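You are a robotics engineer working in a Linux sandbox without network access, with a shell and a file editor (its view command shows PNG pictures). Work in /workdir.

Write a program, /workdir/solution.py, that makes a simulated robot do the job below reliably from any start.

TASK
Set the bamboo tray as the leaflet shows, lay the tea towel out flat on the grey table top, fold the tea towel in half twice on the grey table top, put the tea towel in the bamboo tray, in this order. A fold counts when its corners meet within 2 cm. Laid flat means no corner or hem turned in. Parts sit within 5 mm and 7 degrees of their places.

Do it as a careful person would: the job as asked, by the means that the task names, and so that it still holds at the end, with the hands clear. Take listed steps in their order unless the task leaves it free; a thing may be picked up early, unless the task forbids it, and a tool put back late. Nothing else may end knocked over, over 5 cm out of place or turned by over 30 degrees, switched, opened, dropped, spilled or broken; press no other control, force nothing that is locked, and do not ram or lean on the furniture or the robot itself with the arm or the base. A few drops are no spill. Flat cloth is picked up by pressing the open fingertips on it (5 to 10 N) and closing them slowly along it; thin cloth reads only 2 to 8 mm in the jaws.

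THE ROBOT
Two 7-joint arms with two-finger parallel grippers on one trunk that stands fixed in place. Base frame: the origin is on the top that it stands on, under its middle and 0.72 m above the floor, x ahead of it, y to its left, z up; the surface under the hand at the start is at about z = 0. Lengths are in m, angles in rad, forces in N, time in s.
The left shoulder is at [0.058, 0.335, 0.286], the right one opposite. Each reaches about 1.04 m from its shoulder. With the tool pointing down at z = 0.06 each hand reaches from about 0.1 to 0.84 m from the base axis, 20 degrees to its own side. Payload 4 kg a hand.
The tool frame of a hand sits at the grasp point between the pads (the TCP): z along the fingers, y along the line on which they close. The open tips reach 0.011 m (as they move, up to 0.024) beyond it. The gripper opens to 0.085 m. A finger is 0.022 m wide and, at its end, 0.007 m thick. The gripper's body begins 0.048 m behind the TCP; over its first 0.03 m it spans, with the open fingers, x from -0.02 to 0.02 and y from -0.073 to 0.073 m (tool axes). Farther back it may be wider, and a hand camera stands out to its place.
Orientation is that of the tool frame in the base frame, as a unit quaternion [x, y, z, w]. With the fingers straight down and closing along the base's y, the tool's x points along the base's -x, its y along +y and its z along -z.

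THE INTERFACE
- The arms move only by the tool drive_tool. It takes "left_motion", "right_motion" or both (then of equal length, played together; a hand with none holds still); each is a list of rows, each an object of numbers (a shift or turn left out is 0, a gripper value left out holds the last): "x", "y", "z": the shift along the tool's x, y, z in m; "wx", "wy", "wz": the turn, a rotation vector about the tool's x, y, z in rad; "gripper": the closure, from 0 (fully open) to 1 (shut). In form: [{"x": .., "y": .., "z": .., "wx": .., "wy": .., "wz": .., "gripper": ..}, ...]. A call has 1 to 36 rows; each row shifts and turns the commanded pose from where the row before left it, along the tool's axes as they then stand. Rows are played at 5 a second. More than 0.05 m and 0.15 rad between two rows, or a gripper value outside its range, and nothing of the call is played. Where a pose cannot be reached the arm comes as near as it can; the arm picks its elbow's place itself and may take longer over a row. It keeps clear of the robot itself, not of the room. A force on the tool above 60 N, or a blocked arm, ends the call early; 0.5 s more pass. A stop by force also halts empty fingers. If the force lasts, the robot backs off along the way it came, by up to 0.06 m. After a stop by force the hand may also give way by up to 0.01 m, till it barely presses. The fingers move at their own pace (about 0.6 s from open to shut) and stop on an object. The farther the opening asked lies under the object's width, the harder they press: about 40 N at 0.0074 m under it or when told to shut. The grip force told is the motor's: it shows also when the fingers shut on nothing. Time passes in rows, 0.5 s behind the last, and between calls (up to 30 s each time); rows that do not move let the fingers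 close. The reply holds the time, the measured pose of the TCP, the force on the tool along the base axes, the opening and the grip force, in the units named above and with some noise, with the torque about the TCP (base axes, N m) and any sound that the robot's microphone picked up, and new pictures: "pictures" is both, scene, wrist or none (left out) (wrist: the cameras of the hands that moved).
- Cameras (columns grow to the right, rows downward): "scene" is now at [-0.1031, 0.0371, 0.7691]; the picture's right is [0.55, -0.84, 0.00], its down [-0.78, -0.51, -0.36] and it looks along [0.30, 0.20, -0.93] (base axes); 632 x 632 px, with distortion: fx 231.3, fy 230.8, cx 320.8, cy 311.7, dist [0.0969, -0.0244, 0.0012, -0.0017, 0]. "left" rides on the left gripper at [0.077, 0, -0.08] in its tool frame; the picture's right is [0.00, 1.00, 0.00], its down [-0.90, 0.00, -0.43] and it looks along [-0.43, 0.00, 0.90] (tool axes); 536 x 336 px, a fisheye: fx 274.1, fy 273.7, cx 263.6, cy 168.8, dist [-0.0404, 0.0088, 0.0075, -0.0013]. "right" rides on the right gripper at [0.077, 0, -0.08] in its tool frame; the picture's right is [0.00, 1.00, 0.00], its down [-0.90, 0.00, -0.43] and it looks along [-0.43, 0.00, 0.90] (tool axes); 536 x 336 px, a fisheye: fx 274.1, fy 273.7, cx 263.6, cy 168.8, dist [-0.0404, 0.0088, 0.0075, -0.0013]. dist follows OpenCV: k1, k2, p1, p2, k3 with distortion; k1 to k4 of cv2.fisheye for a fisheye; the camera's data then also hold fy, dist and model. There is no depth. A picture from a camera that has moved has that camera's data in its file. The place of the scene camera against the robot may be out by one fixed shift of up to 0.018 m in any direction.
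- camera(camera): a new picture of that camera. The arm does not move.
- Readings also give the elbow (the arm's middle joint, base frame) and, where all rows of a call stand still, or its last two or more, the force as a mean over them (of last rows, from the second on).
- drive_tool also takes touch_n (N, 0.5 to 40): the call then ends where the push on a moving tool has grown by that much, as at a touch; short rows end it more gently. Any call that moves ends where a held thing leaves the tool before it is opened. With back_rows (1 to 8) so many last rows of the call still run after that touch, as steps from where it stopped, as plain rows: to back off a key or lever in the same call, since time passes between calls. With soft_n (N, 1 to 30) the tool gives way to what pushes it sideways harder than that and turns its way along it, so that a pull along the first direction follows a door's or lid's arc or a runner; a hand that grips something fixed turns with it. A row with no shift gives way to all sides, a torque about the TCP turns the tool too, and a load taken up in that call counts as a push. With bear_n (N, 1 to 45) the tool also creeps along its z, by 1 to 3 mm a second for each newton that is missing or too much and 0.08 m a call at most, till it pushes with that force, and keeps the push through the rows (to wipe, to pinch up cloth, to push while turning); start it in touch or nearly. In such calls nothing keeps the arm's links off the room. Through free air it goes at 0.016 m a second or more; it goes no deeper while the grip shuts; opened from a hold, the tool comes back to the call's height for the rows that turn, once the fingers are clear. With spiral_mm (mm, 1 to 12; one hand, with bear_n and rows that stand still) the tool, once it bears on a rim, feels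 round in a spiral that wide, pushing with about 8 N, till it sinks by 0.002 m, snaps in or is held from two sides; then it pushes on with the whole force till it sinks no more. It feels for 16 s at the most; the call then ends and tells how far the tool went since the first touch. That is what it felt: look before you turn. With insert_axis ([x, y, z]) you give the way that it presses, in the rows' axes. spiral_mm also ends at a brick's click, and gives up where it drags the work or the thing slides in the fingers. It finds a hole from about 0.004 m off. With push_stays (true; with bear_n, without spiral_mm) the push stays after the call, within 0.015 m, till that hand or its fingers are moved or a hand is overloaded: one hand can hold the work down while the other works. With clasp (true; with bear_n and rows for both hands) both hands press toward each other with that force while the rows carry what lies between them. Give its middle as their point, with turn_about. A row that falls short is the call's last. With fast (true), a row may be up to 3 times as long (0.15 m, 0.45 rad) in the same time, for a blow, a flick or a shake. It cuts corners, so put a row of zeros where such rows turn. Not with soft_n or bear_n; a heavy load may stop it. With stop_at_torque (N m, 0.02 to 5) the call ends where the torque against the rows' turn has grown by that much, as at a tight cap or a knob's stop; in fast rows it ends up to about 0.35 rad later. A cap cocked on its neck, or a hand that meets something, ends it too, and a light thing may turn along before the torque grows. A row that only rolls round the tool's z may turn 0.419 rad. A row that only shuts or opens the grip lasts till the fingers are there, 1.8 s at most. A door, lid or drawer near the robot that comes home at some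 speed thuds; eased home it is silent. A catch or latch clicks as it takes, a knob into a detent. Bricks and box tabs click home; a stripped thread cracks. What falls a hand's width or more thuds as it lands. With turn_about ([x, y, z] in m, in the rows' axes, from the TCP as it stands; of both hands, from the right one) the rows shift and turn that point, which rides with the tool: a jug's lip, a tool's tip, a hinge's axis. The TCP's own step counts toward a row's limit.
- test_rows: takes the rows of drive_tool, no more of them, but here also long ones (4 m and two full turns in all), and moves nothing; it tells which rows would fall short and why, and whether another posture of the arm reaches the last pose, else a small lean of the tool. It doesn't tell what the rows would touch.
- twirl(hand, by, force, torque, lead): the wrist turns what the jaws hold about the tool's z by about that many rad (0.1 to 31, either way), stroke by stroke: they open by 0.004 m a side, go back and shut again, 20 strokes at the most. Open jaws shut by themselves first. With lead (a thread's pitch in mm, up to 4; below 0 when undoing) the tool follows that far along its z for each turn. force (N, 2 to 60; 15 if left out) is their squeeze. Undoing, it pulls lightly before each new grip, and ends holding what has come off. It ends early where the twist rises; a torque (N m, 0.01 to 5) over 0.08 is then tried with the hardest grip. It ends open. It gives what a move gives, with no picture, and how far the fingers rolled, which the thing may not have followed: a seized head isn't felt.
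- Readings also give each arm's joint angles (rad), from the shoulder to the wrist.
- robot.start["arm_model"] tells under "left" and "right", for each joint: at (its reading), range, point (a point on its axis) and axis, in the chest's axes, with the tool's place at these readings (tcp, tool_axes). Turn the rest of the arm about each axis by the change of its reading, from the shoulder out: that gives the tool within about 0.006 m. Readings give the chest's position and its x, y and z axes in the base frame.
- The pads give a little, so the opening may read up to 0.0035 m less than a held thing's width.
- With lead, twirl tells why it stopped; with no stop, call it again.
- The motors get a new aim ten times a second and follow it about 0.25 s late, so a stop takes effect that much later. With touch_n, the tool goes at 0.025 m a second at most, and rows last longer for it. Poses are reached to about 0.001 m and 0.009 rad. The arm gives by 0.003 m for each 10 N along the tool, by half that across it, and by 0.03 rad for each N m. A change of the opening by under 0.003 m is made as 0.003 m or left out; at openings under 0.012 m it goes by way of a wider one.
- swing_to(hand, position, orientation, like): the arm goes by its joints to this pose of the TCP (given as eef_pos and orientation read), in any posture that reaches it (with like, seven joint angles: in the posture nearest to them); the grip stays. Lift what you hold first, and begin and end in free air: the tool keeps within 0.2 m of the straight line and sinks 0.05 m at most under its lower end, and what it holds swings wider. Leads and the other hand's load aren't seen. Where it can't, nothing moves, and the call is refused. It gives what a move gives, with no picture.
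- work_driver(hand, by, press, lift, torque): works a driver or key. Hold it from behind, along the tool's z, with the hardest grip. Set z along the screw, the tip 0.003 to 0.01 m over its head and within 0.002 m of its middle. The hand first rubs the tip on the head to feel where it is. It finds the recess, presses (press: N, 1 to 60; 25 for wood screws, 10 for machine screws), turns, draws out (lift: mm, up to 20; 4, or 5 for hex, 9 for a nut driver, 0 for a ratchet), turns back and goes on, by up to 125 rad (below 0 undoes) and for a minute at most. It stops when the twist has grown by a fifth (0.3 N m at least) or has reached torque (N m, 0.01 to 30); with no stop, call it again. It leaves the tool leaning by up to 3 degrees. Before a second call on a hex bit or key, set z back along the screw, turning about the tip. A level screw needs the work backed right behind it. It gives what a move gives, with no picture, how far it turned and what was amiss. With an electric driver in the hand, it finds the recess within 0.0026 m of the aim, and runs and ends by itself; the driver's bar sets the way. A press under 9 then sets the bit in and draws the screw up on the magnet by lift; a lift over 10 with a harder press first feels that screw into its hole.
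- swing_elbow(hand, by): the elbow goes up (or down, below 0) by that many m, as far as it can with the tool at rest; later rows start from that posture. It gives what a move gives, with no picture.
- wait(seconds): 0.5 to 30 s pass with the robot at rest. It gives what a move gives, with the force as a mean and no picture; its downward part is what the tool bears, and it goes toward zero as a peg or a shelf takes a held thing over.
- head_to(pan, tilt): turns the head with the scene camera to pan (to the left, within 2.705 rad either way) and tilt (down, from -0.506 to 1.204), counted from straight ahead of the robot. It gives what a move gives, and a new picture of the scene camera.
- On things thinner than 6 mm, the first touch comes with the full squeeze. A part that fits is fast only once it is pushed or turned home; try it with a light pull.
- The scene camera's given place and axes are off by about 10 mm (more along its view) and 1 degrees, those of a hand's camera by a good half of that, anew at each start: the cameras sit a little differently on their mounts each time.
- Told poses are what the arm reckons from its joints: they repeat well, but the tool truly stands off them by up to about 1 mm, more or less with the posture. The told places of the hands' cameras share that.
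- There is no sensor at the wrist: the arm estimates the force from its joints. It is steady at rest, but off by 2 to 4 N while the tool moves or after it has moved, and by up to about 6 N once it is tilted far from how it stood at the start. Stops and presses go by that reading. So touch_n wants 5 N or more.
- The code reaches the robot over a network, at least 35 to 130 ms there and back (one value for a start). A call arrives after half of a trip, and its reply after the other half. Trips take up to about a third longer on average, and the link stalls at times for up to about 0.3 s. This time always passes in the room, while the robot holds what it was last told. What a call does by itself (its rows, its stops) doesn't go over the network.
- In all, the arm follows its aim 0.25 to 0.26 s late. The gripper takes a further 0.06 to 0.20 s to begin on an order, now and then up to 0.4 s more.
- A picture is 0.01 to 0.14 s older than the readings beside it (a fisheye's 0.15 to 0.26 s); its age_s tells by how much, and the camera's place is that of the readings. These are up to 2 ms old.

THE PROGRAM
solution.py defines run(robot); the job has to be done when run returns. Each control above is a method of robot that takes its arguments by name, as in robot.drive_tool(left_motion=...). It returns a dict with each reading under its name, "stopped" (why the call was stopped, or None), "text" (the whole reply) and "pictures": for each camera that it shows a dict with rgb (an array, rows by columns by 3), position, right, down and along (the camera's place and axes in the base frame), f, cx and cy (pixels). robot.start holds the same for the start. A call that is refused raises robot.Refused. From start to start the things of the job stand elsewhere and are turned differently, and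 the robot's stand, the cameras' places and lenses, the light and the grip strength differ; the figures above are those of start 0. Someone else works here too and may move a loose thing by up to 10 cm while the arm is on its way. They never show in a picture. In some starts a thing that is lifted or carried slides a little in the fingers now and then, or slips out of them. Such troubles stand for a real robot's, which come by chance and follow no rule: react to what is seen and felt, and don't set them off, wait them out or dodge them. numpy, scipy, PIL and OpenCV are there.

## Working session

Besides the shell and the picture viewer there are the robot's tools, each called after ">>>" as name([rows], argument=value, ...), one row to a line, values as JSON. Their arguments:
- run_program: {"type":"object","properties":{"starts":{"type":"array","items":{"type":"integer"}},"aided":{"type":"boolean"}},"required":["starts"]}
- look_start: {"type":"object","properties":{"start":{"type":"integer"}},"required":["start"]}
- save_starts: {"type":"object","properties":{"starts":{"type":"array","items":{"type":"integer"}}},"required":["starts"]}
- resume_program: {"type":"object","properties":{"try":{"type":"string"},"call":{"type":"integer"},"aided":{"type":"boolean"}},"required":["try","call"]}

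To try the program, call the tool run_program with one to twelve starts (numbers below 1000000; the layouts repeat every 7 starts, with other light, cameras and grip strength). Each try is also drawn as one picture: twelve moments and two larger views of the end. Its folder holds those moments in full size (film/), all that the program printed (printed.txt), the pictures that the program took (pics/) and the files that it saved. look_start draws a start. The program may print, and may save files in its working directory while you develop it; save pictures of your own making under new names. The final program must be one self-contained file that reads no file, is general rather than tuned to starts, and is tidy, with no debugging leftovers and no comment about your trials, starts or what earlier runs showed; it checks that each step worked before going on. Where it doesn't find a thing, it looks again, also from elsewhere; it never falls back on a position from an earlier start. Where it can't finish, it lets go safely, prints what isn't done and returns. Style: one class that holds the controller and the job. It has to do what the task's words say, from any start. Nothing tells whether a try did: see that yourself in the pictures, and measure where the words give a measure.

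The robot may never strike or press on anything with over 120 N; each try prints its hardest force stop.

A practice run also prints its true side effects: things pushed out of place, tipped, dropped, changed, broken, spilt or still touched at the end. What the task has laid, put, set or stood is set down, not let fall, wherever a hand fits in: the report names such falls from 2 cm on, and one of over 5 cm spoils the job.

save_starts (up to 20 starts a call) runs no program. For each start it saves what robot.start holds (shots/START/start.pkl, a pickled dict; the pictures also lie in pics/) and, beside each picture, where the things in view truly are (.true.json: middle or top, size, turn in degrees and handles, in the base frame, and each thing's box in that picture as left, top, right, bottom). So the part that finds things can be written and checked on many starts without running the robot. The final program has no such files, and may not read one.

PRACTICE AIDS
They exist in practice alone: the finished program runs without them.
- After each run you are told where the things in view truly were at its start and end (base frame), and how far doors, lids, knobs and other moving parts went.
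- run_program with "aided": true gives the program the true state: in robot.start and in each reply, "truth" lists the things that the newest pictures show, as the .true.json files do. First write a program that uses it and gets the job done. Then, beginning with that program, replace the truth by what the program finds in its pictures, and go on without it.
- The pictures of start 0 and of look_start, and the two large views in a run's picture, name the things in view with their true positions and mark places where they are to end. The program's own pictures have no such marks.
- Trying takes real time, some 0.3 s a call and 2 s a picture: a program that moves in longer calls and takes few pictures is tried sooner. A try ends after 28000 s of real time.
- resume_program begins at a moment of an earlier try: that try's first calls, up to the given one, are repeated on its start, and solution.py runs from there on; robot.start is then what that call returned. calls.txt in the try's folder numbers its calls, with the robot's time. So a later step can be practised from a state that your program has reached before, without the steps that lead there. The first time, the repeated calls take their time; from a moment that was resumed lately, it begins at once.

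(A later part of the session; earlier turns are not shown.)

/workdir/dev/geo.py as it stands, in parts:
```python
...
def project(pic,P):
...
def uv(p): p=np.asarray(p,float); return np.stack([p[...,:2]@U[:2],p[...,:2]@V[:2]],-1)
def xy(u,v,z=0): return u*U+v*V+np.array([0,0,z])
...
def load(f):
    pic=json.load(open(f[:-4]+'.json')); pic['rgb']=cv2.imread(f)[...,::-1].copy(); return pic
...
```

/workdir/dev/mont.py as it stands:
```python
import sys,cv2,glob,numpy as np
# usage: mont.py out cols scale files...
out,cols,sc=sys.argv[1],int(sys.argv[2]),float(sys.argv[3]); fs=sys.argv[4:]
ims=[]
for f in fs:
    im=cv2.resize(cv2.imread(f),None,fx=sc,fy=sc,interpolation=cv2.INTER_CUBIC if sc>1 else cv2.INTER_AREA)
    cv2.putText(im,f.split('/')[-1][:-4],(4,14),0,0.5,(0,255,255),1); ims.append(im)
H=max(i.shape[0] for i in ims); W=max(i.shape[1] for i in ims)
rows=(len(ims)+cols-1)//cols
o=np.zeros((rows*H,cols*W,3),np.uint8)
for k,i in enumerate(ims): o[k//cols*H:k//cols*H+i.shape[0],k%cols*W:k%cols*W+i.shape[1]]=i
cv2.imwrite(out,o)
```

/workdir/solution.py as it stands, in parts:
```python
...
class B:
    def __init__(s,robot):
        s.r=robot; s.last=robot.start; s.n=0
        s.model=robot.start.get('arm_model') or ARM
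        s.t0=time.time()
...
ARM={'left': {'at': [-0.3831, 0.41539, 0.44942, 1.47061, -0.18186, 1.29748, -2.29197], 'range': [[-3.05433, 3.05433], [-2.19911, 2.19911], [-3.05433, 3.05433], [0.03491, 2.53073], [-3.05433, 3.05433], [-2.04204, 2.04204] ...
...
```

View /workdir/v/a.png

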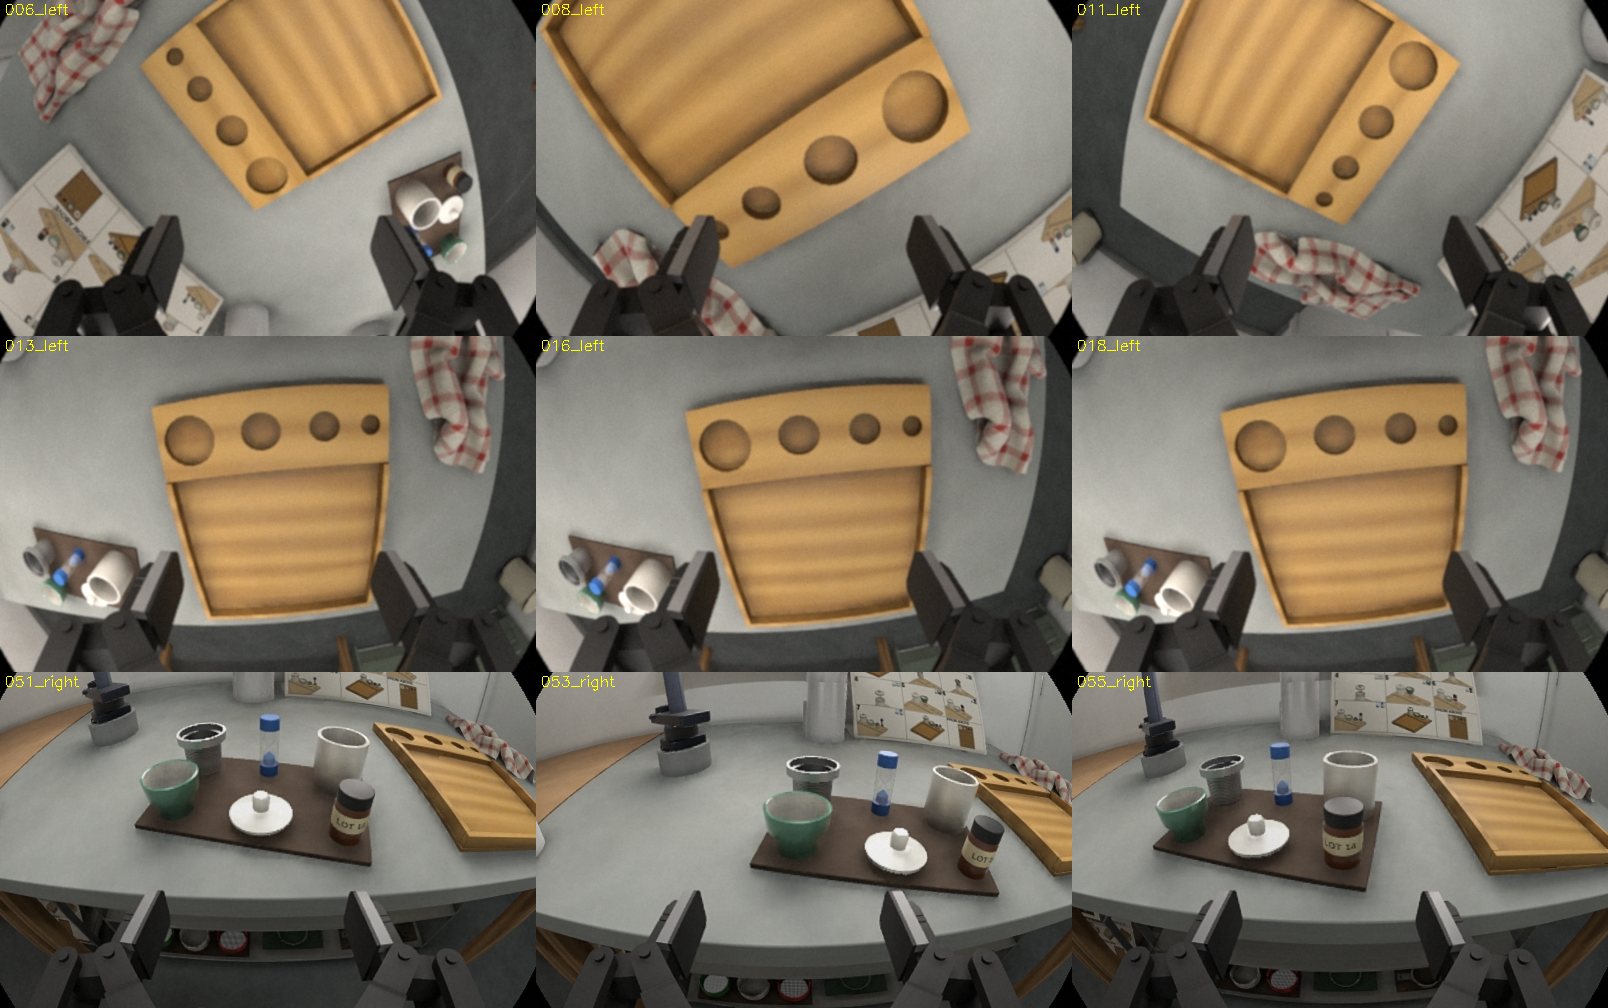

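View /workdir/v/b.png

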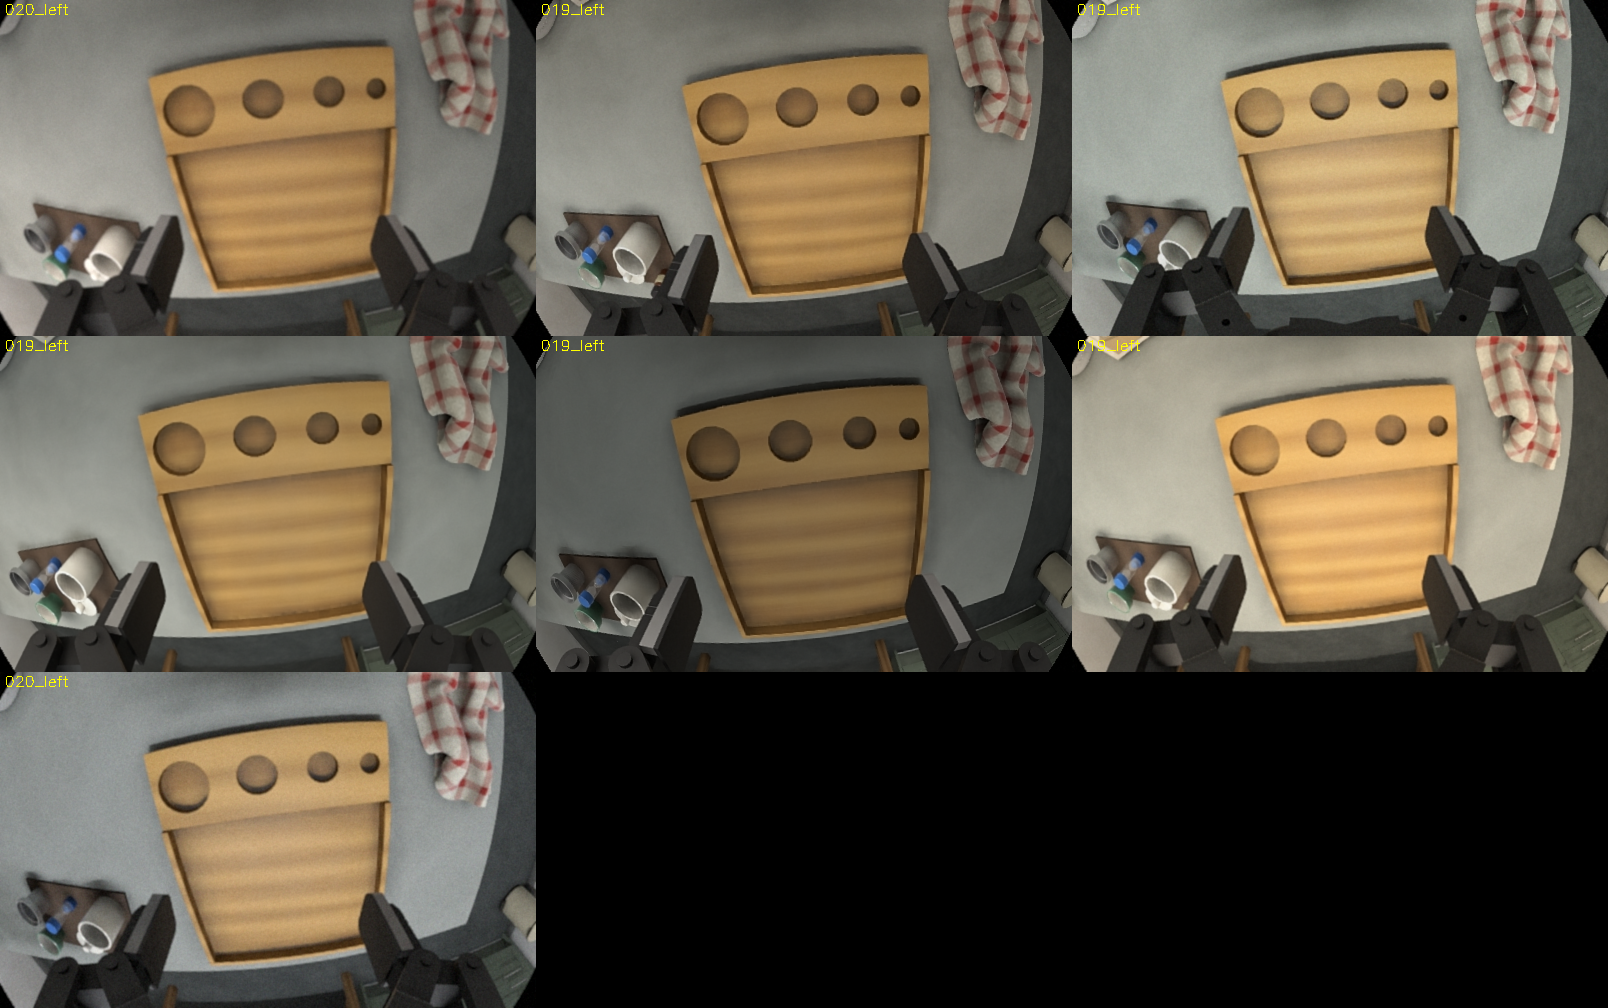

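```bash
cd /workdir; python3 -c "
import sys,glob; sys.path.insert(0,'dev')
from geo import *
fs=sorted(glob.glob('runs/006_start0/shot*right.pkl'))
rows=[]
for f in fs[:2]:
  d=pickle.load(open(f,'rb')); pic=d['pic']; row=[]
  for t in d['truth']:
    if t['name'] in ['brewing cup','steel infuser','china lid','tasting bowl','sample jar','sand timer']:
        c=np.array(t['centre']); c[2]=0.006
        d0=c-pic['position']; d0[2]=0; d0/=np.linalg.norm(d0); r=np.array([d0[1],-d0[0],0])
        a,h=np.meshgrid(np.arange(-0.04,0.04,0.0003),np.arange(0.095,-0.025,-0.0003))
        P=c+a[...,None]*r+h[...,None]*np.array([0,0,1.])
        m=project(pic,P).astype(np.float32); im=cv2.remap(pic['rgb'],m[...,0],m[...,1],cv2.INTER_CUBIC)[...,::-1].copy()
        for k in range(0,9): 
            y=int((0.095-k*0.01)/0.0003); cv2.line(im,(0,y),(12,y),(0,255,255),1)
        row.append(im)
  rows.append(np.hstack(row))
cv2.imwrite('v/a.png',np.vstack(rows))
"
```

```text
(no output)
```

View /workdir/v/a.png

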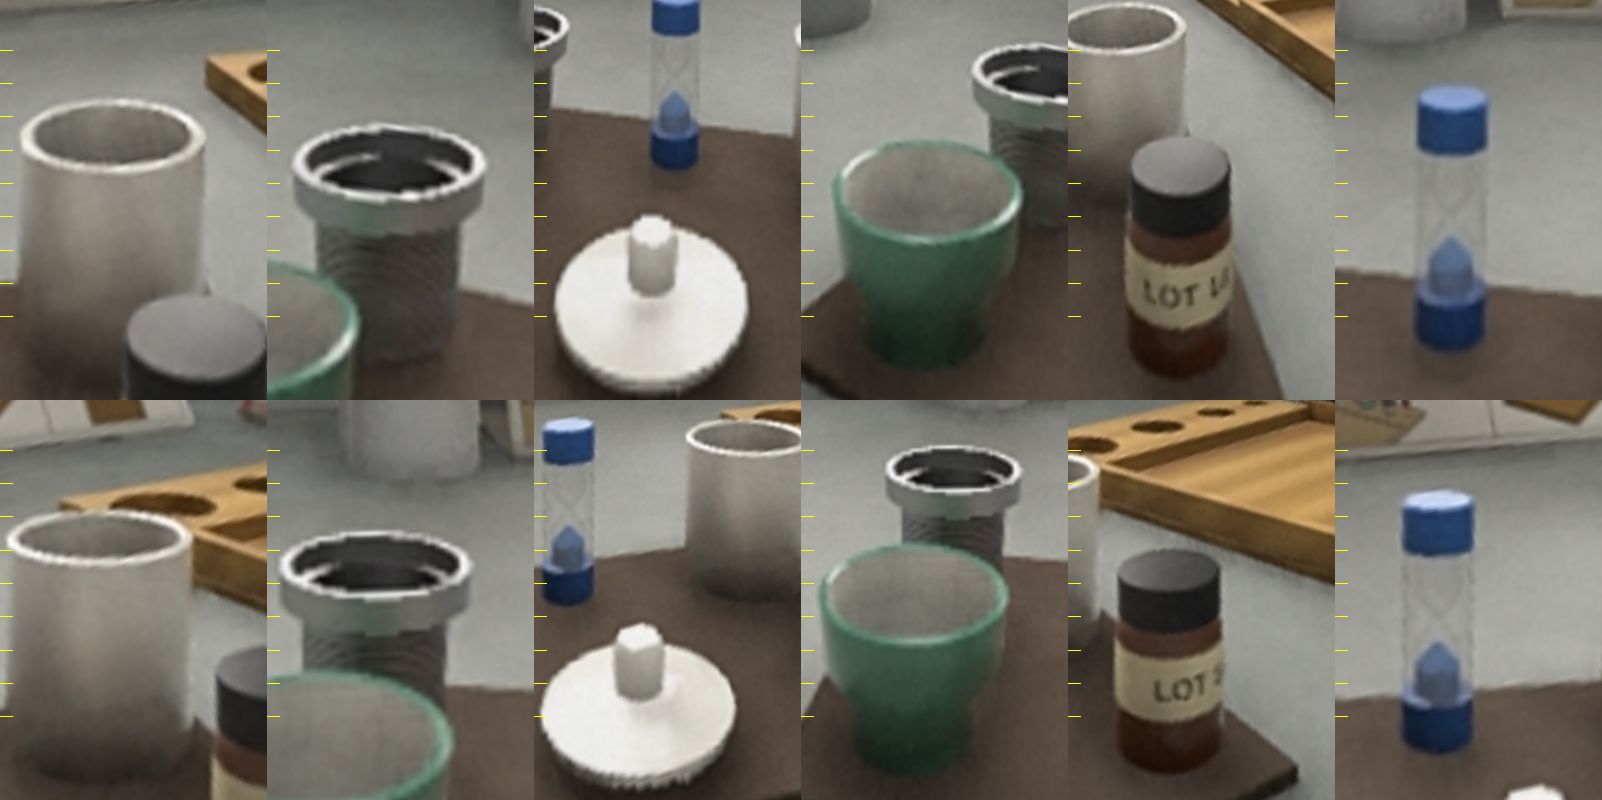

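```bash
cd /workdir; cat > dev/cal0.py <<'EOF'
import sys,glob; sys.path.insert(0,'dev')
from geo import *
from scipy.optimize import least_squares
from scipy.ndimage import gaussian_filter1d, map_coordinates
def corr(pic,c):
    M=np.column_stack([pic['right'],pic['down'],pic['along']]); q=dict(pic)
    q['position']=pic['position']+M@c[:3]; M=M@Rot.from_rotvec(c[3:6]).as_matrix()
    q['right'],q['down'],q['along']=M.T; q['f']=pic['f']*(1+c[6]); q['fy']=pic['fy']*(1+c[6]); q['cx']=pic['cx']+c[7]*274;q['cy']=pic['cy']+c[8]*274; return q
def back(pic,px,z):
    a=(px[:,0]-pic['cx'])/pic['f']; b=(px[:,1]-pic['cy'])/pic['fy']; td=np.hypot(a,b); k=pic['dist']
    t=np.linspace(0,1.4,1000); t2=t*t; t=np.interp(td,t*(1+t2*(k[0]+t2*(k[1]+t2*(k[2]+t2*k[3])))),t)
    d=np.outer(np.sin(t)*a/td,pic['right'])+np.outer(np.sin(t)*b/td,pic['down'])+np.outer(np.cos(t),pic['along'])
    s=(z-pic['position'][2])/d[:,2]; return pic['position']+d*s[:,None],s
def edges(pic,img,P,N,w):
    t=np.linspace(-w,w,41); Q=P[:,None]+t[None,:,None]*N[:,None]; m=project(pic,Q)
    v=map_coordinates(img,[m[...,1],m[...,0]],order=1,cval=np.nan)
    g=np.gradient(gaussian_filter1d(v,1,axis=1),axis=1); ok=np.isfinite(g).all(1); g=np.nan_to_num(g)
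    i=g[:,1:-1].argmax(1)+1; r=np.arange(len(P)); a,b,c=g[r,i-1],g[r,i],g[r,i+1]
    off=np.clip(0.5*(a-c)/(a-2*b+c-1e-9),-1,1); px=project(pic,P+((t[i]+off*(t[1]-t[0]))[:,None])*N)
    ok&=(i>1)&(i<39)&~((px[:,1]>195)&(np.abs(np.abs(px[:,0]-264)-190)<115))
    return px,ok
for st in range(7):
    ds=[pickle.load(open(f,'rb')) for f in sorted(glob.glob(f'runs/006_start{st}/shot*left.pkl'))[:7]]
    pics=[d['pic'] for d in ds]; pics=[pics[i] for i in (0,1,2,3)]
    x=np.r_[np.zeros(9),[-0.089,0.12,0.03],[-0.010,0.12,0.021],[0.056,0.12,0.017],[0.107,0.12,0.011],0,0,0]
    c0=np.array([0.56,0.338,0])
    for w in (0.012,0.008,0.004,0.003):
        obs=[]
        for p in pics:
            q=corr(p,x); f=cv2.GaussianBlur(p['rgb'].astype(np.float32),(0,0),0.8); L=np.log(f.sum(2)+10); C=-(f[...,0]-f[...,2])/(f.sum(2)+20)
            for k in range(4):
                a=np.linspace(0,2*np.pi,40,endpoint=False); N=np.column_stack([np.cos(a),np.sin(a),0*a]); cu,cv,r=x[9+3*k:12+3*k]
                P=c0+xy(cu,cv,0.024)+r*N; px,ok=edges(q,L,P,N,min(w,r*0.8)); obs.append((p,px[ok],k,0.024))
            for k,(n,h,t,l) in enumerate([(U,.13,V,.16),(-U,.13,V,.16),(V,.16,U,.13),(-V,.16,U,.13)]):
                z=0.0 if (q['position']-c0)@n>h else 0.024
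                P=c0+n*h+np.outer(np.linspace(-l+.015,l-.015,25),t)+[0,0,z]; px,ok=edges(q,C,P,np.tile(n,(25,1)),w*1.3); obs.append((p,px[ok],(n,h),z))
        def res(x):
            o=[]
            for p,px,k,z in obs:
                P,s=back(corr(p,x),px,z); P=P-c0-xy(x[21],x[22])
                if isinstance(k,int): cu,cv,r=x[9+3*k:12+3*k]; o.append((np.linalg.norm(uv(P)-[cu,cv],axis=1)-r)/s*274)
                else: o.append((P@k[0]-k[1]-x[23])/s*274)
            return np.r_[np.concatenate(o),x[6:9]*[30,300,300],x[21:23]*300]
        s=least_squares(res,x,loss='cauchy',f_scale=0.5,x_scale=0.001); x=s.x
    print(st,np.round(x[:9]*1000,1),np.round(x[9:]*1000,1).tolist(),np.median(np.abs(s.fun)).round(2))
EOF
python3 dev/cal0.py
```

```text
0 [-5.8  4.6 -2.  -4.2 -2.9 -5.4 10.8 -0.5  0.5] [-92.6, 114.9, 27.8, -15.2, 114.8, 20.1, 51.5, 114.6, 15.8, 103.5, 114.4, 10.7, 0.8, 0.6, -0.3] 0.25
1 [ -5.1  -0.8  -1.9 -15.2   2.4  -1.4   4.5   0.3  22.2] [-93.0, 115.3, 28.2, -15.2, 115.4, 20.4, 51.9, 115.3, 16.2, 104.2, 115.4, 11.0, 0.7, 0.9, 0.2] 0.2
2 [ -0.4   7.1 -14.6 -13.6  -2.3   7.9  18.    0.   15.5] [-90.2, 114.2, 27.7, -13.6, 114.0, 20.1, 52.5, 113.6, 15.9, 103.8, 113.1, 10.9, -1.1, 1.1, -1.8] 0.25
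3 [-3.   2.7  4.1 -1.5 13.7  0.2  6.6  0.4 -0.2] [-93.7, 115.9, 28.2, -15.7, 116.2, 20.4, 51.6, 116.4, 16.1, 104.1, 116.6, 11.0, 1.8, -0.2, 1.3] 0.24
4 [ 0.6 -5.  10.6 -6.5 -0.2  9.   5.3  0.2  0.1] [-91.9, 115.0, 28.0, -14.5, 114.2, 20.4, 52.8, 113.4, 16.2, 104.7, 112.5, 11.0, 0.0, 2.2, -0.7] 0.32
5 [  2.5   1.1 -13.3 -35.6  -5.7  -0.1  31.9   0.2  26.1] [-90.7, 112.8, 27.7, -14.0, 113.2, 20.1, 52.2, 113.2, 15.9, 103.3, 112.9, 10.8, -0.1, 1.0, -2.6] 0.21
6 [ -2.9   4.   -3.5 -16.7   8.9  11.8 -11.3   0.4  18.7] [-95.9, 113.3, 28.6, -16.8, 112.7, 20.6, 51.1, 112.1, 16.3, 104.2, 111.4, 11.0, 2.1, 2.0, -1.1] 0.22
```

```bash
cd /workdir; mkdir -p src; cat > src/00_head.py <<'EOF'
"""Sets a tea tasting tray as its leaflet shows, then spreads, folds and stows the tea towel.

A pose is [x, y, z, yaw, lean_x, lean_y] in the base frame: the fingers point down, the hand's
camera stands out toward yaw, and the fingertips are tipped along the lean vector (rad).
"""
import cv2
import numpy as np
from scipy import ndimage
from scipy.optimize import least_squares
from scipy.spatial.transform import Rotation

UP = np.array([0.0, 0.0, 1.0])
HANDS = ("left", "right")


class TeaTrayJob:
EOF
cat > src/10_motion.py <<'EOF'
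    # ------------------------------------------------------------------ geometry

    @staticmethod
    def wrap(angle):
        return (angle + np.pi) % (2 * np.pi) - np.pi

    @staticmethod
    def heading(angle):
        return np.stack([np.cos(angle), np.sin(angle)], -1)

    @staticmethod
    def bearing(vector):
        return np.arctan2(vector[..., 1], vector[..., 0])

    @staticmethod
    def turned(points, angle):
        c, s = np.cos(angle), np.sin(angle)
        return np.asarray(points, float) @ np.array([[c, s], [-s, c]])

    @staticmethod
    def lifted(points, z):
        points = np.asarray(points, float)
        return np.concatenate([points, np.broadcast_to(z, points.shape[:-1])[..., None]], -1)

    @staticmethod
    def pose(xy, z, yaw, lean=(0.0, 0.0)):
        return np.array([xy[0], xy[1], z, yaw, lean[0], lean[1]], float)

    @staticmethod
    def raised(pose, by):
        return pose + [0, 0, by, 0, 0, 0]

    @staticmethod
    def tool_axes(pose):
        c, s = np.cos(pose[3]), np.sin(pose[3])
        upright = np.array([[c, s, 0], [s, -c, 0], [0, 0, -1]])
        return Rotation.from_rotvec([pose[5], -pose[4], 0]).as_matrix() @ upright

    @staticmethod
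    def tip_reach(width):
        """How far the fingertips stand out beyond the TCP at this opening."""
        return 0.024 - 0.013 * (width / 0.085) ** 2.6

    # ------------------------------------------------------------------ arms

    def here(self, hand):
        axes = Rotation.from_quat(self.state[hand + "_orientation"]).as_matrix()
        lean = axes[:2, 2] / np.sinc(np.arccos(np.clip(-axes[2, 2], -1, 1)) / np.pi)
        upright = Rotation.from_rotvec([-lean[1], lean[0], 0]).as_matrix() @ axes
        return np.r_[self.state[hand + "_eef_pos"], self.bearing(upright[:, 0]), lean]

    def width(self, hand):
        return self.state[hand + "_width"]

    def foot(self, hand):
        """Where the arm stands on the table."""
        return np.add(self.arms[hand]["point"][0], self.state["chest position"])[:2]

    def outward(self, hand, pose):
        """The bearing of the wrist from the arm's foot."""
        return self.bearing(pose[:2] - self.WRIST * self.tool_axes(pose)[:2, 2] - self.foot(hand))

    def forward_kinematics(self, hand, joints):
        arm = self.arms[hand]
        turn, shift = np.eye(3), np.array(self.state["chest position"], float)
        points, axes = [], []
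        for point, axis, rest, angle in zip(arm["point"], arm["axis"], arm["at"], joints):
            points.append(turn @ point + shift)
            axes.append(turn @ axis)
            turn = turn @ cv2.Rodrigues(np.multiply(axis, angle - rest))[0]
            shift = points[-1] - turn @ point
        return turn @ arm["tcp"] + shift, turn @ np.transpose(arm["tool_axes"]), np.array(points), np.array(axes)

    def posture(self, hand, pose):
        """Joint angles that reach the pose with the elbow up, or None."""
        sense, out = self.arms[hand]["axis"][0][2], self.outward(hand, pose)
        joints = np.array([sense * out, 0.6, 0, 1.5, 0, 1.0, sense * self.wrap(pose[3] - out)])
        low, high = np.transpose(self.arms[hand]["range"])
        wanted = self.tool_axes(pose)
        for _ in range(30):
            tcp, tool, points, axes = self.forward_kinematics(hand, joints)
            error = np.r_[pose[:3] - tcp, 0.3 * Rotation.from_matrix(wanted @ tool.T).as_rotvec()]
            if np.linalg.norm(error) < 1e-3:
                return joints
            jacobian = np.vstack([np.cross(axes, tcp - points).T, 0.3 * axes.T])
            jacobian[:, 2] = 0
            joints += jacobian.T @ np.linalg.solve(jacobian @ jacobian.T + 1e-3 * np.eye(6), error)
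            joints = np.clip(joints, low + 0.06, high - 0.06)
        return None

    def reachable(self, hand, pose):
        """The pose, leaned as little as the arm needs to reach it."""
        away = self.heading(self.bearing(pose[:2] - self.foot(hand)))
        if np.linalg.norm(pose[:2] - self.foot(hand)) < 0.35:
            away = -away
        for lean in np.arange(0, 0.8, 0.06):
            leaned = pose + np.r_[0, 0, 0, 0, lean * away]
            if self.posture(hand, leaned) is not None:
                return leaned
        return pose

    def unwound(self, hand, poses):
        """The present pose and the given ones, with yaws that keep the last joint off its stops."""
        path = [self.here(hand)]
        out = self.outward(hand, path[0])
        joint = self.arms[hand]["axis"][0][2] * self.state[hand + "_joint angles"][6]
        twist = joint + self.wrap(path[0][3] - out - joint)
        for pose in poses:
            new_out = self.outward(hand, pose)
            new_twist = self.wrap(pose[3] - new_out)
            path.append(np.r_[pose[:3], path[-1][3] + new_twist - twist + self.wrap(new_out - out), pose[4:]])
            out, twist = new_out, new_twist
        return np.array(path)

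    def drive(self, rows, **options):
        """Plays rows for one hand or both; False if the robot stopped early."""
        for first in range(0, len(next(iter(rows.values()))), 36):
            motion = {hand + "_motion": part[first:first + 36] for hand, part in rows.items()}
            self.state = self.robot.drive_tool(**motion, **options)
            if self.state["stopped"]:
                return False
        return True

    def follow(self, ways, step=0.04, opening=None, **options):
        """Takes each hand in ways through its poses, in step with the other, by at most step a row."""
        paths = {hand: self.unwound(hand, poses) for hand, poses in ways.items()}
        legs = np.diff(list(paths.values()), axis=1)
        needed = np.maximum(np.linalg.norm(legs[..., :3], axis=-1) / step,
                            np.linalg.norm(legs[..., 3:], axis=-1) / min(0.13, 4 * step))
        counts = np.maximum(1, np.ceil(needed.max(0))).astype(int)
        rows = {}
        for hand, path in paths.items():
            poses = [path[0]]
            for start, end, count in zip(path, path[1:], counts):
                poses.extend(np.linspace(start, end, count + 1)[1:])
            rows[hand] = []
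            for start, end in zip(poses, poses[1:]):
                axes = self.tool_axes(start)
                turn = Rotation.from_matrix(axes.T @ self.tool_axes(end)).as_rotvec()
                values = np.r_[axes.T @ (end - start)[:3], turn].tolist()
                rows[hand].append(dict(zip(("x", "y", "z", "wx", "wy", "wz"), values)))
            if opening is not None:
                rows[hand][0]["gripper"] = self.closure(opening)
        return self.drive(rows, **options)

    def move(self, hand, *poses, **options):
        return self.follow({hand: poses}, **options)

    def miss(self, hand, pose):
        return np.linalg.norm(self.here(hand)[:3] - pose[:3])

    def swing(self, hand, pose):
        """Goes to a pose in free air by the joints, which also brings the elbow up."""
        joints = self.posture(hand, pose)
        if joints is None:
            return False
        try:
            self.state = self.robot.swing_to(
                hand=hand, position=pose[:3].tolist(), like=joints.tolist(),
                orientation=Rotation.from_matrix(self.tool_axes(pose)).as_quat().tolist())
        except self.robot.Refused:
            return False
        return self.miss(hand, pose) < 0.01

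    @staticmethod
    def closure(opening):
        return float(np.clip(1 - opening / 0.085, 0, 1))

    def set_opening(self, hands, opening, rows=1):
        """Opens or shuts the fingers, the more slowly the more rows it is spread over."""
        motion = {hand: [{"gripper": self.closure(width)}
                         for width in np.linspace(self.width(hand), opening, rows + 1)[1:]] for hand in hands}
        self.drive(motion)

EOF
cat > dev/harness.py <<'EOF'

import pickle, time
U=np.array([1,1])/2**.5; V=np.array([-1,1])/2**.5
def uv(p): p=np.asarray(p,float); return np.stack([p[...,:2]@U,p[...,:2]@V],-1)
def uvz(p): p=np.asarray(p,float); return np.concatenate([uv(p),p[...,2:3]],-1)
def xy(u,v): return u*U+v*V
def Y(a): return np.radians(a+45)
def P(u,v,z,yaw,lean=0,toward=0): return TeaTrayJob.pose(xy(u,v),z,Y(yaw),np.radians(lean)*TeaTrayJob.heading(Y(toward)))
def r3(a,n=3): return np.round(np.asarray(a,float),n).tolist()
LOG=open('log.txt','w')
def log(*a): print(*a,file=LOG,flush=True)
class Spy:
    """logs calls and saves pictures with their truth"""
    def __init__(s,robot):
        s._r=robot; s.Refused=robot.Refused; s.n=0; s.truth={t['name']:t for t in robot.start.get('truth',[])}; s.last=robot.start
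        s.start=dict(robot.start); s.start.setdefault('arm_model',ARM); s.job=None; s.t0=time.time()
        pickle.dump(s.start,open('start.pkl','wb'))
    def __getattr__(s,name):
        f=getattr(s._r,name)
        def g(**k):
            s.n+=1
            try: r=f(**k)
            except s.Refused as e: log(s.n,name,'REFUSED',e); raise
            if r.get('pictures'):
                s.truth={t['name']:t for t in r.get('truth',[])}
                for c,pic in r['pictures'].items():
                    pickle.dump(dict(pic=pic,cam=c,truth=r.get('truth'),state={k:v for k,v in s.last.items() if k not in('pictures','truth','arm_model','text')},mount=getattr(s.job,'mount',None)),open(f'p{s.n:04d}_{c}.pkl','wb'))
                t=s.truth.get('tea towel')
                log(s.n,name,k.get('camera'),*(['towel',r3(uvz(t['own_corners'])),t['lies_open'],t['top_z']] if t and s.towel else []))
            if 'left_eef_pos' in r and name!='test_rows':
                s.last=r
                hs=[h for h in HANDS if h+'_motion' in k or k.get('hand')==h]
                if name!='camera':
                  log(s.n,name,'t%.0f/%.0f'%(r['time_s'],time.time()-s.t0),{a:b for a,b in k.items() if 'motion' not in a and a not in('position','orientation','like','hand')} or '',
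                    *[f"{h[0]}{r3(uvz(r[h+'_eef_pos']),4)} w{r[h+'_width']} F{r[h+'_wrist_force']} q{r3(r[h+'_joint angles'],1)}" for h in hs],(r['stopped'] or '')[:90],
                    *[l[:140] for l in r['text'].split('\n') if ('sound' in l or 'short' in l or 'heard' in l or 'spiral' in l)])
            return r
        return g
    towel=False
EOF
python3 - <<'EOF'
import pickle
d=pickle.load(open('/workdir/shots/0/start.pkl','rb'))
open('/workdir/dev/harness.py','a').write('ARM='+repr(d['arm_model'])+'\n')
EOF
cat > src/05_init.py <<'EOF'
    WRIST = 0.31

    def __init__(self, robot):
        self.robot = robot
        self.state = robot.start
        self.arms = robot.start["arm_model"]

EOF
cat > mk.sh <<'EOF'
#!/bin/bash
# mk.sh [experiment.py]: builds solution.py from src (with the dev harness if an experiment is given)
cd /workdir
cat src/[0-8]*.py > dev/job.py
if [ -n "$1" ]; then cat dev/job.py dev/harness.py "$1" > solution.py; else cat dev/job.py src/9*.py > solution.py; fi
python3 -m py_compile solution.py && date
EOF
chmod +x mk.sh
cat > dev/e1.py <<'EOF'
def run(robot):
    r=Spy(robot); j=r.job=TeaTrayJob(r); T=dict(r.truth)
    j.swing('right',P(0.02,-0.44,0.3,-45))
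    j.swing('left',P(0.62,-0.1,0.27,-35)); r.camera(camera='left')
    for a in [(0.63,-0.06,0.12,-125),(0.63,-0.08,0.22,-170),(0.63,-0.06,0.22,100),(0.63,-0.05,0.11,60),(0.62,-0.04,0.11,0),(0.6,-0.04,0.16,0,25,0)]:
        j.move('left',P(*a)); r.camera(camera='left')
    j.move('left',P(0.56,-0.1,0.2,0),P(0.5,-0.05,0.25,-90,50,90)); r.camera(camera='left')
    for a in [(0.28,-0.22,0.25,-90),(0.28,-0.22,0.2,-180),(0.28,-0.22,0.2,0)]:
        j.move('left',P(*a)); r.camera(camera='left')
    for n in ['brewing cup','steel infuser','china lid','tasting bowl','sample jar','sand timer']:
        c=T[n]['centre']; top=T[n]['foot_top_z'][1]
        j.move('left',j.pose(c[:2]-0.05*j.heading(Y(-45)),0.13,Y(-45))); r.camera(camera='left')
        j.move('left',j.pose(c[:2],max(top+0.035,0.105),Y(-45))); r.camera(camera='left')
        j.move('left',j.raised(j.here('left'),0.02))
    j.move('left',P(0.5,-0.1,0.2,0))
    for g in np.arange(0.1,1.01,0.1):
        j.drive({'left':[dict(gripper=float(g))]})
    j.move('left',P(0.8,0.1,0.3,0),opening=0.085)
    j.swing('right',P(0.3,-0.25,0.25,-45))
    for a in [(0.42,-0.15,0.2,-90,25,0),(0.45,-0.15,0.2,100,25,0),(0.47,-0.1,0.15,0,45,0)]:
        j.move('right',P(*a)); r.camera(camera='right')
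EOF
./mk.sh dev/e1.py
```

```text
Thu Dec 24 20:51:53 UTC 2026
```

>>> run_program(starts=[2,4,12,6], aided=true)

```text
start 2: the program ran to its end; ended at 102 s after 73 calls; force stops 0; side effects: none; picture: runs/007_start2/film.png
truly, at the start (base frame, m): brewing cup middle [0.408, 0.128, 0.037], turned 36.0 degrees; steel infuser middle [0.279, 0.033, 0.032], turned 36.0 degrees; china lid middle [0.4, 0.02, 0.021], turned 36.0 degrees; tasting bowl middle [0.328, -0.033, 0.027], turned 36.0 degrees; sample jar middle [0.467, 0.065, 0.032], turned 36.0 degrees; sand timer middle [0.341, 0.084, 0.042], turned 36.0 degrees; tea towel middle [0.589, 0.655, 0.017], its own corners [[0.648, 0.542, 0.001], [0.747, 0.611, 0.001], [0.558, 0.821, 0.001], [0.446, 0.727, 0.001]], 43% lying open; grey table top top [0.235, 0.288, 0.0], turned -135.0 degrees; bamboo tray top [0.589, 0.309, 0.006], turned 45.0 degrees; short parts board middle [0.367, 0.048, 0.003], turned 36.0 degrees; tasting leaflet middle [0.219, 0.565, 0.133], turned 40.0 degrees; bamboo tray middle [0.56, 0.338, 0.012], turned 45.0 degrees
truly, at the end (base frame, m): brewing cup middle [0.408, 0.128, 0.037], turned 36.0 degrees; steel infuser middle [0.279, 0.033, 0.032], turned 36.0 degrees; china lid middle [0.4, 0.02, 0.021], turned 36.0 degrees; tasting bowl middle [0.328, -0.033, 0.027], turned 36.0 degrees; sample jar middle [0.467, 0.065, 0.032], turned 36.0 degrees; sand timer middle [0.341, 0.084, 0.042], turned 36.0 degrees; tea towel middle [0.589, 0.655, 0.017], its own corners [[0.648, 0.542, 0.001], [0.747, 0.611, 0.001], [0.558, 0.821, 0.001], [0.446, 0.727, 0.001]], 43% lying open; grey table top top [0.235, 0.288, 0.0], turned -135.0 degrees; bamboo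 tray top [0.589, 0.309, 0.006], turned 45.0 degrees; bamboo tray middle [0.56, 0.338, 0.012], turned 45.0 degrees; short parts board middle [0.367, 0.048, 0.003], turned 36.0 degrees; tasting leaflet middle [0.219, 0.565, 0.133], turned 40.0 degrees

start 4: the program ran to its end; ended at 104 s after 73 calls; force stops 0; side effects: none; picture: runs/007_start4/film.png
truly, at the start (base frame, m): brewing cup middle [0.408, 0.124, 0.037], turned 40.0 degrees; steel infuser middle [0.286, 0.02, 0.032], turned 40.0 degrees; china lid middle [0.408, 0.016, 0.021], turned 40.0 degrees; tasting bowl middle [0.339, -0.042, 0.027], turned 40.0 degrees; sample jar middle [0.471, 0.065, 0.032], turned 40.0 degrees; sand timer middle [0.344, 0.076, 0.042], turned 40.0 degrees; tea towel middle [0.588, 0.655, 0.017], its own corners [[0.648, 0.542, 0.001], [0.746, 0.611, 0.001], [0.558, 0.821, 0.001], [0.446, 0.727, 0.001]], 43% lying open; grey table top top [0.235, 0.289, 0.0], turned -135.0 degrees; bamboo tray top [0.589, 0.309, 0.006], turned 45.0 degrees; short parts board middle [0.373, 0.041, 0.003], turned 40.0 degrees; bamboo tray middle [0.56, 0.338, 0.012], turned 45.0 degrees; tasting leaflet middle [0.189, 0.62, 0.133], turned 41.0 degrees
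truly, at the end (base frame, m): brewing cup middle [0.408, 0.124, 0.037], turned 40.0 degrees; steel infuser middle [0.286, 0.02, 0.032], turned 40.0 degrees; china lid middle [0.408, 0.016, 0.021], turned 40.0 degrees; tasting bowl middle [0.339, -0.042, 0.027], turned 40.0 degrees; sample jar middle [0.471, 0.065, 0.032], turned 40.0 degrees; sand timer middle [0.344, 0.076, 0.042], turned 40.0 degrees; tea towel middle [0.588, 0.655, 0.017], its own corners [[0.648, 0.542, 0.001], [0.746, 0.611, 0.001], [0.558, 0.821, 0.001], [0.446, 0.727, 0.001]], 43% lying open; grey table top top [0.235, 0.289, 0.0], turned -135.0 degrees; bamboo tray top [0.589, 0.309, 0.006], turned 45.0 degrees; bamboo tray middle [0.56, 0.338, 0.012], turned 45.0 degrees; short parts board middle [0.373, 0.041, 0.003], turned 40.0 degrees; tasting leaflet middle [0.189, 0.62, 0.133], turned 41.0 degrees

start 12: the program ran to its end; ended at 101 s after 73 calls; force stops 0; side effects: none; picture: runs/007_start12/film.png
truly, at the start (base frame, m): brewing cup middle [0.388, 0.118, 0.037], turned 35.0 degrees; steel infuser middle [0.258, 0.025, 0.032], turned 35.0 degrees; china lid middle [0.379, 0.01, 0.021], turned 35.0 degrees; tasting bowl middle [0.306, -0.042, 0.027], turned 35.0 degrees; sample jar middle [0.446, 0.054, 0.032], turned 35.0 degrees; sand timer middle [0.32, 0.075, 0.042], turned 35.0 degrees; tea towel middle [0.588, 0.655, 0.017], its own corners [[0.648, 0.542, 0.001], [0.746, 0.611, 0.001], [0.558, 0.821, 0.001], [0.446, 0.727, 0.001]], 43% lying open; grey table top top [0.235, 0.289, 0.0], turned -135.0 degrees; bamboo tray top [0.589, 0.309, 0.006], turned 45.0 degrees; short parts board middle [0.346, 0.039, 0.003], turned 35.0 degrees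; tasting leaflet middle [0.223, 0.575, 0.133], turned 53.0 degrees; bamboo tray middle [0.56, 0.338, 0.012], turned 45.0 degrees
truly, at the end (base frame, m): brewing cup middle [0.388, 0.118, 0.037], turned 35.0 degrees; steel infuser middle [0.258, 0.025, 0.032], turned 35.0 degrees; china lid middle [0.379, 0.01, 0.021], turned 35.0 degrees; tasting bowl middle [0.306, -0.042, 0.027], turned 35.0 degrees; sample jar middle [0.446, 0.054, 0.032], turned 35.0 degrees; sand timer middle [0.32, 0.075, 0.042], turned 35.0 degrees; tea towel middle [0.588, 0.655, 0.017], its own corners [[0.648, 0.542, 0.001], [0.746, 0.611, 0.001], [0.558, 0.821, 0.001], [0.446, 0.727, 0.001]], 43% lying open; grey table top top [0.235, 0.289, 0.0], turned -135.0 degrees; bamboo tray top [0.589, 0.309, 0.006], turned 45.0 degrees; bamboo tray middle [0.56, 0.338, 0.012], turned 45.0 degrees; short parts board middle [0.346, 0.039, 0.003], turned 35.0 degrees; tasting leaflet middle [0.223, 0.575, 0.133], turned 53.0 degrees

start 6: the program ran to its end; ended at 107 s after 73 calls; force stops 0; side effects: none; picture: runs/007_start6/film.png
truly, at the start (base frame, m): brewing cup middle [0.402, 0.113, 0.037], turned 34.0 degrees; steel infuser middle [0.27, 0.023, 0.032], turned 34.0 degrees; china lid middle [0.391, 0.006, 0.021], turned 34.0 degrees; tasting bowl middle [0.316, -0.045, 0.027], turned 34.0 degrees; sample jar middle [0.458, 0.048, 0.032], turned 34.0 degrees; sand timer middle [0.333, 0.072, 0.042], turned 34.0 degrees; tea towel middle [0.588, 0.655, 0.017], its own corners [[0.648, 0.542, 0.001], [0.746, 0.611, 0.001], [0.558, 0.821, 0.001], [0.446, 0.727, 0.001]], 43% lying open; grey table top top [0.235, 0.289, 0.0], turned -135.0 degrees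; bamboo tray top [0.589, 0.309, 0.006], turned 45.0 degrees; tasting leaflet middle [0.206, 0.612, 0.133], turned 45.0 degrees; short parts board middle [0.359, 0.035, 0.003], turned 34.0 degrees; bamboo tray middle [0.56, 0.338, 0.012], turned 45.0 degrees
truly, at the end (base frame, m): brewing cup middle [0.402, 0.113, 0.037], turned 34.0 degrees; steel infuser middle [0.27, 0.023, 0.032], turned 34.0 degrees; china lid middle [0.391, 0.006, 0.021], turned 34.0 degrees; tasting bowl middle [0.316, -0.045, 0.027], turned 34.0 degrees; sample jar middle [0.458, 0.048, 0.032], turned 34.0 degrees; sand timer middle [0.333, 0.072, 0.042], turned 34.0 degrees; tea towel middle [0.588, 0.655, 0.017], its own corners [[0.648, 0.542, 0.001], [0.746, 0.611, 0.001], [0.558, 0.821, 0.001], [0.446, 0.727, 0.001]], 43% lying open; grey table top top [0.235, 0.289, 0.0], turned -135.0 degrees; bamboo tray top [0.589, 0.309, 0.006], turned 45.0 degrees; bamboo tray middle [0.56, 0.338, 0.012], turned 45.0 degrees; short parts board middle [0.359, 0.035, 0.003], turned 34.0 degrees; tasting leaflet middle [0.206, 0.612, 0.133], turned 45.0 degrees
```

```bash
cd /workdir; cut -c1-150 runs/007_start2/log.txt | grep -v camera | sed -n '1,10p;31,50p'; sed -i "s#for st in range(7):#for st in (2,4,12,6):#; s#runs/006_start{st}/shot\*left.pkl#runs/007_start{st}/p*left.pkl#; s#; pics=\[pics\[i\] for i in (0,1,2,3)\]##; s#x\[6:9\]\*\[30,300,300\],x\[21:23\]\*300#x[6:9]*PRI,x[21:23]*30000#" dev/cal0.py; sed -i '1i import sys; PRI=eval(sys.argv[1])' dev/cal0.py;  sed -i 's#L=np.log(f.sum(2)+10)#L=f.sum(2)#' dev/cal0.py; python3 dev/cal0.py [10,10,10]; python3 dev/cal0.py [1e4,1e4,1e4]; python3 dev/mont.py v/a.png 4 0.75 $(for i in 2 4 12 6; do ls runs/007_start$i/pics/*left.png | sed -n 9p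; done) $(ls runs/007_start4/pics/*left.png | tail -n +10) $(ls runs/007_start4/pics/*right.png | tail -n 1)
```

```text
1 swing_to t8/7  r[0.0199, -0.4402, 0.3001] w0.0851 F[-0.5, 0.7, 0.1] q[0.1, -0.1, 0.0, 2.0, 0.0, 1.3, -0.1] 
2 swing_to t15/17  l[0.6198, -0.1003, 0.2699] w0.0851 F[0.5, 1.1, 0.4] q[-0.1, 0.4, -0.0, 1.5, 0.0, 1.3, -0.1] 
4 drive_tool t19/22  l[0.63, -0.0594, 0.12] w0.0851 F[-0.1, -2.1, 1.0] q[-0.4, 0.6, -0.4, 1.8, 0.2, 0.8, 1.3] 
6 drive_tool t21/25  l[0.6297, -0.0805, 0.2208] w0.0851 F[-0.4, -1.0, -0.9] q[-0.5, 0.5, -0.6, 1.6, 0.3, 1.1, 2.0] 
8 drive_tool t28/32  l[0.6297, -0.0605, 0.2207] w0.0851 F[0.8, -1.8, -0.3] q[0.2, 0.4, 0.5, 1.7, -0.2, 1.1, -2.0] 
9 drive_tool t29/33  l[0.63, -0.0602, 0.2209] w0.0851 F[1.3, -1.2, 0.3] q[0.2, 0.4, 0.5, 1.7, -0.2, 1.1, -2.2] 
11 drive_tool t31/36  l[0.6292, -0.0502, 0.1095] w0.0851 F[-0.6, -0.8, 1.2] q[-0.0, 0.5, 0.3, 1.9, -0.2, 0.8, -1.4] 
13 drive_tool t34/38  l[0.6204, -0.0399, 0.1098] w0.0851 F[1.4, -1.8, -0.6] q[-0.2, 0.5, -0.0, 1.9, 0.0, 0.7, -0.6] 
15 drive_tool t35/40  l[0.5995, -0.0403, 0.1606] w0.0851 F[0.8, -0.1, 0.6] q[0.5, 0.3, 0.5, 2.2, 0.5, 0.4, -1.3] 
17 drive_tool t39/44  l[0.4997, -0.0507, 0.2493] w0.0851 F[2.9, -1.3, 0.2] q[0.3, 0.7, -0.2, 1.5, 0.4, 1.8, 0.3] 
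54 drive_tool t72/86  l[0.3007, -0.1814, 0.1328] w0.0851 F[0.8, -1.6, -1.1] q[0.6, 0.4, -0.1, 2.0, 0.1, 0.7, -0.8] 
55 drive_tool t75/87  l[0.5008, -0.1004, 0.1987] w0.0851 F[-0.4, -1.9, -0.4] q[0.3, 0.3, 0.2, 1.9, -0.1, 1.0, -0.8] 
56 drive_tool t76/88  l[0.5006, -0.1005, 0.1984] w0.0764 F[-0.5, -1.6, 0.0] q[0.3, 0.3, 0.2, 1.9, -0.1, 1.0, -0.8] 
57 drive_tool t77/88  l[0.5006, -0.1005, 0.1985] w0.0683 F[-0.5, -1.6, 0.0] q[0.3, 0.3, 0.2, 1.9, -0.1, 1.0, -0.8] 
58 drive_tool t78/89  l[0.5006, -0.1005, 0.1984] w0.0591 F[-0.5, -1.6, 0.0] q[0.3, 0.3, 0.2, 1.9, -0.1, 1.0, -0.8] 
59 drive_tool t79/90  l[0.5006, -0.1005, 0.1984] w0.0512 F[-0.5, -1.6, 0.0] q[0.3, 0.3, 0.2, 1.9, -0.1, 1.0, -0.8] 
60 drive_tool t80/90  l[0.5006, -0.1005, 0.1984] w0.0423 F[-0.5, -1.6, 0.0] q[0.3, 0.3, 0.2, 1.9, -0.1, 1.0, -0.8] 
61 drive_tool t81/91  l[0.5006, -0.1005, 0.1984] w0.0339 F[-0.5, -1.6, 0.0] q[0.3, 0.3, 0.2, 1.9, -0.1, 1.0, -0.8] 
62 drive_tool t82/92  l[0.5006, -0.1005, 0.1984] w0.0252 F[-0.5, -1.6, 0.0] q[0.3, 0.3, 0.2, 1.9, -0.1, 1.0, -0.8] 
63 drive_tool t82/92  l[0.5006, -0.1005, 0.1984] w0.0171 F[-0.5, -1.6, 0.0] q[0.3, 0.3, 0.2, 1.9, -0.1, 1.0, -0.8] 
64 drive_tool t84/93  l[0.5005, -0.1006, 0.1984] w0.0084 F[-0.4, -1.7, -0.5] q[0.3, 0.3, 0.2, 1.9, -0.1, 1.0, -0.8] 
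65 drive_tool t84/94  l[0.5005, -0.1006, 0.1984] w0.0 F[-0.4, -1.7, -0.5] q[0.3, 0.3, 0.2, 1.9, -0.1, 1.0, -0.8] 
66 drive_tool t88/95  l[0.8002, 0.0974, 0.3014] w0.0851 F[0.5, -1.4, -0.6] q[-0.4, 0.6, 0.3, 1.1, -0.2, 1.5, -0.0] 
67 swing_to t91/98  r[0.3003, -0.2494, 0.25] w0.0851 F[-1.3, -1.2, -0.3] q[0.8, 0.5, -0.0, 1.4, 0.0, 1.2, -0.8] 
68 drive_tool t92/99  r[0.4202, -0.1504, 0.2002] w0.0851 F[-2.0, -2.3, 0.4] q[1.2, 0.6, 0.2, 1.5, -0.0, 0.6, -1.8] 
70 drive_tool t98/103  r[0.4498, -0.1515, 0.2001] w0.0851 F[-2.4, -1.2, -0.8] q[0.7, 0.7, -0.6, 1.4, 0.7, 0.8, 1.0] 
72 drive_tool t102/107  r[0.4704, -0.1001, 0.1497] w0.0851 F[-1.5, -2.3, 0.1] q[1.5, 0.7, 0.5, 1.7, 0.5, -0.0, -0.9] 
2 [ -3.4   6.6 -13.6 -16.3   3.2   8.3 -10.9  -4.8  12.1] [-94.0, 115.9, 28.9, -15.0, 115.8, 20.8, 52.7, 115.7, 16.7, 105.6, 115.5, 11.6, 0.0, -0.0, 1.5] 0.37
4 [ -4.1  -1.1   9.2  -2.6  -1.3  -3.7 -12.3 -20.3   9.5] [-94.4, 116.2, 29.3, -14.2, 116.4, 21.2, 54.6, 116.5, 16.9, 108.7, 116.7, 11.9, -0.5, 0.0, 2.8] 0.39
12 [ -1.8   2.7   5.   -6.2  -5.2   1.6   4.8 -10.    6.9] [-91.7, 115.4, 28.5, -13.7, 115.7, 20.7, 53.6, 115.8, 16.6, 106.1, 115.7, 11.6, 0.0, -0.8, 0.4] 0.35
6 [ -2.1   3.2  -4.7 -29.9   5.9   2.6   4.5  -1.5  31.9] [-91.6, 113.9, 28.4, -13.5, 114.0, 20.6, 53.6, 114.1, 16.4, 105.9, 114.3, 11.4, -1.9, -0.0, -0.5] 0.37
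2 [ -3.5   6.7 -16.9  -3.2   8.5   8.6  -0.   -0.    0. ] [-94.1, 116.0, 28.9, -15.0, 115.8, 20.9, 52.9, 115.7, 16.7, 105.3, 115.4, 11.6, 0.0, 0.0, 1.6] 0.41
4 [ -3.9  -0.9   9.9   8.5  -7.8  -4.1  -9.7 -26.3   0. ] [-93.9, 115.5, 29.1, -14.2, 115.6, 21.0, 54.2, 115.7, 16.8, 107.9, 115.8, 11.8, -0.4, 0.7, 1.8] 0.41
12 [-1.9  2.1  5.4 -2.1  5.3  4.3  0.  -0.   0. ] [-92.5, 114.8, 28.6, -14.1, 114.9, 20.8, 53.3, 115.0, 16.6, 105.9, 114.8, 11.6, 0.5, -0.0, -0.1] 0.38
6 [-1.8  2.6 -4.4 -0.   4.9 10.7  0.   0.   0. ] [-92.5, 114.7, 28.5, -14.2, 114.1, 20.7, 53.1, 113.7, 16.5, 105.8, 113.4, 11.4, -1.1, -0.0, -0.5] 0.37
```

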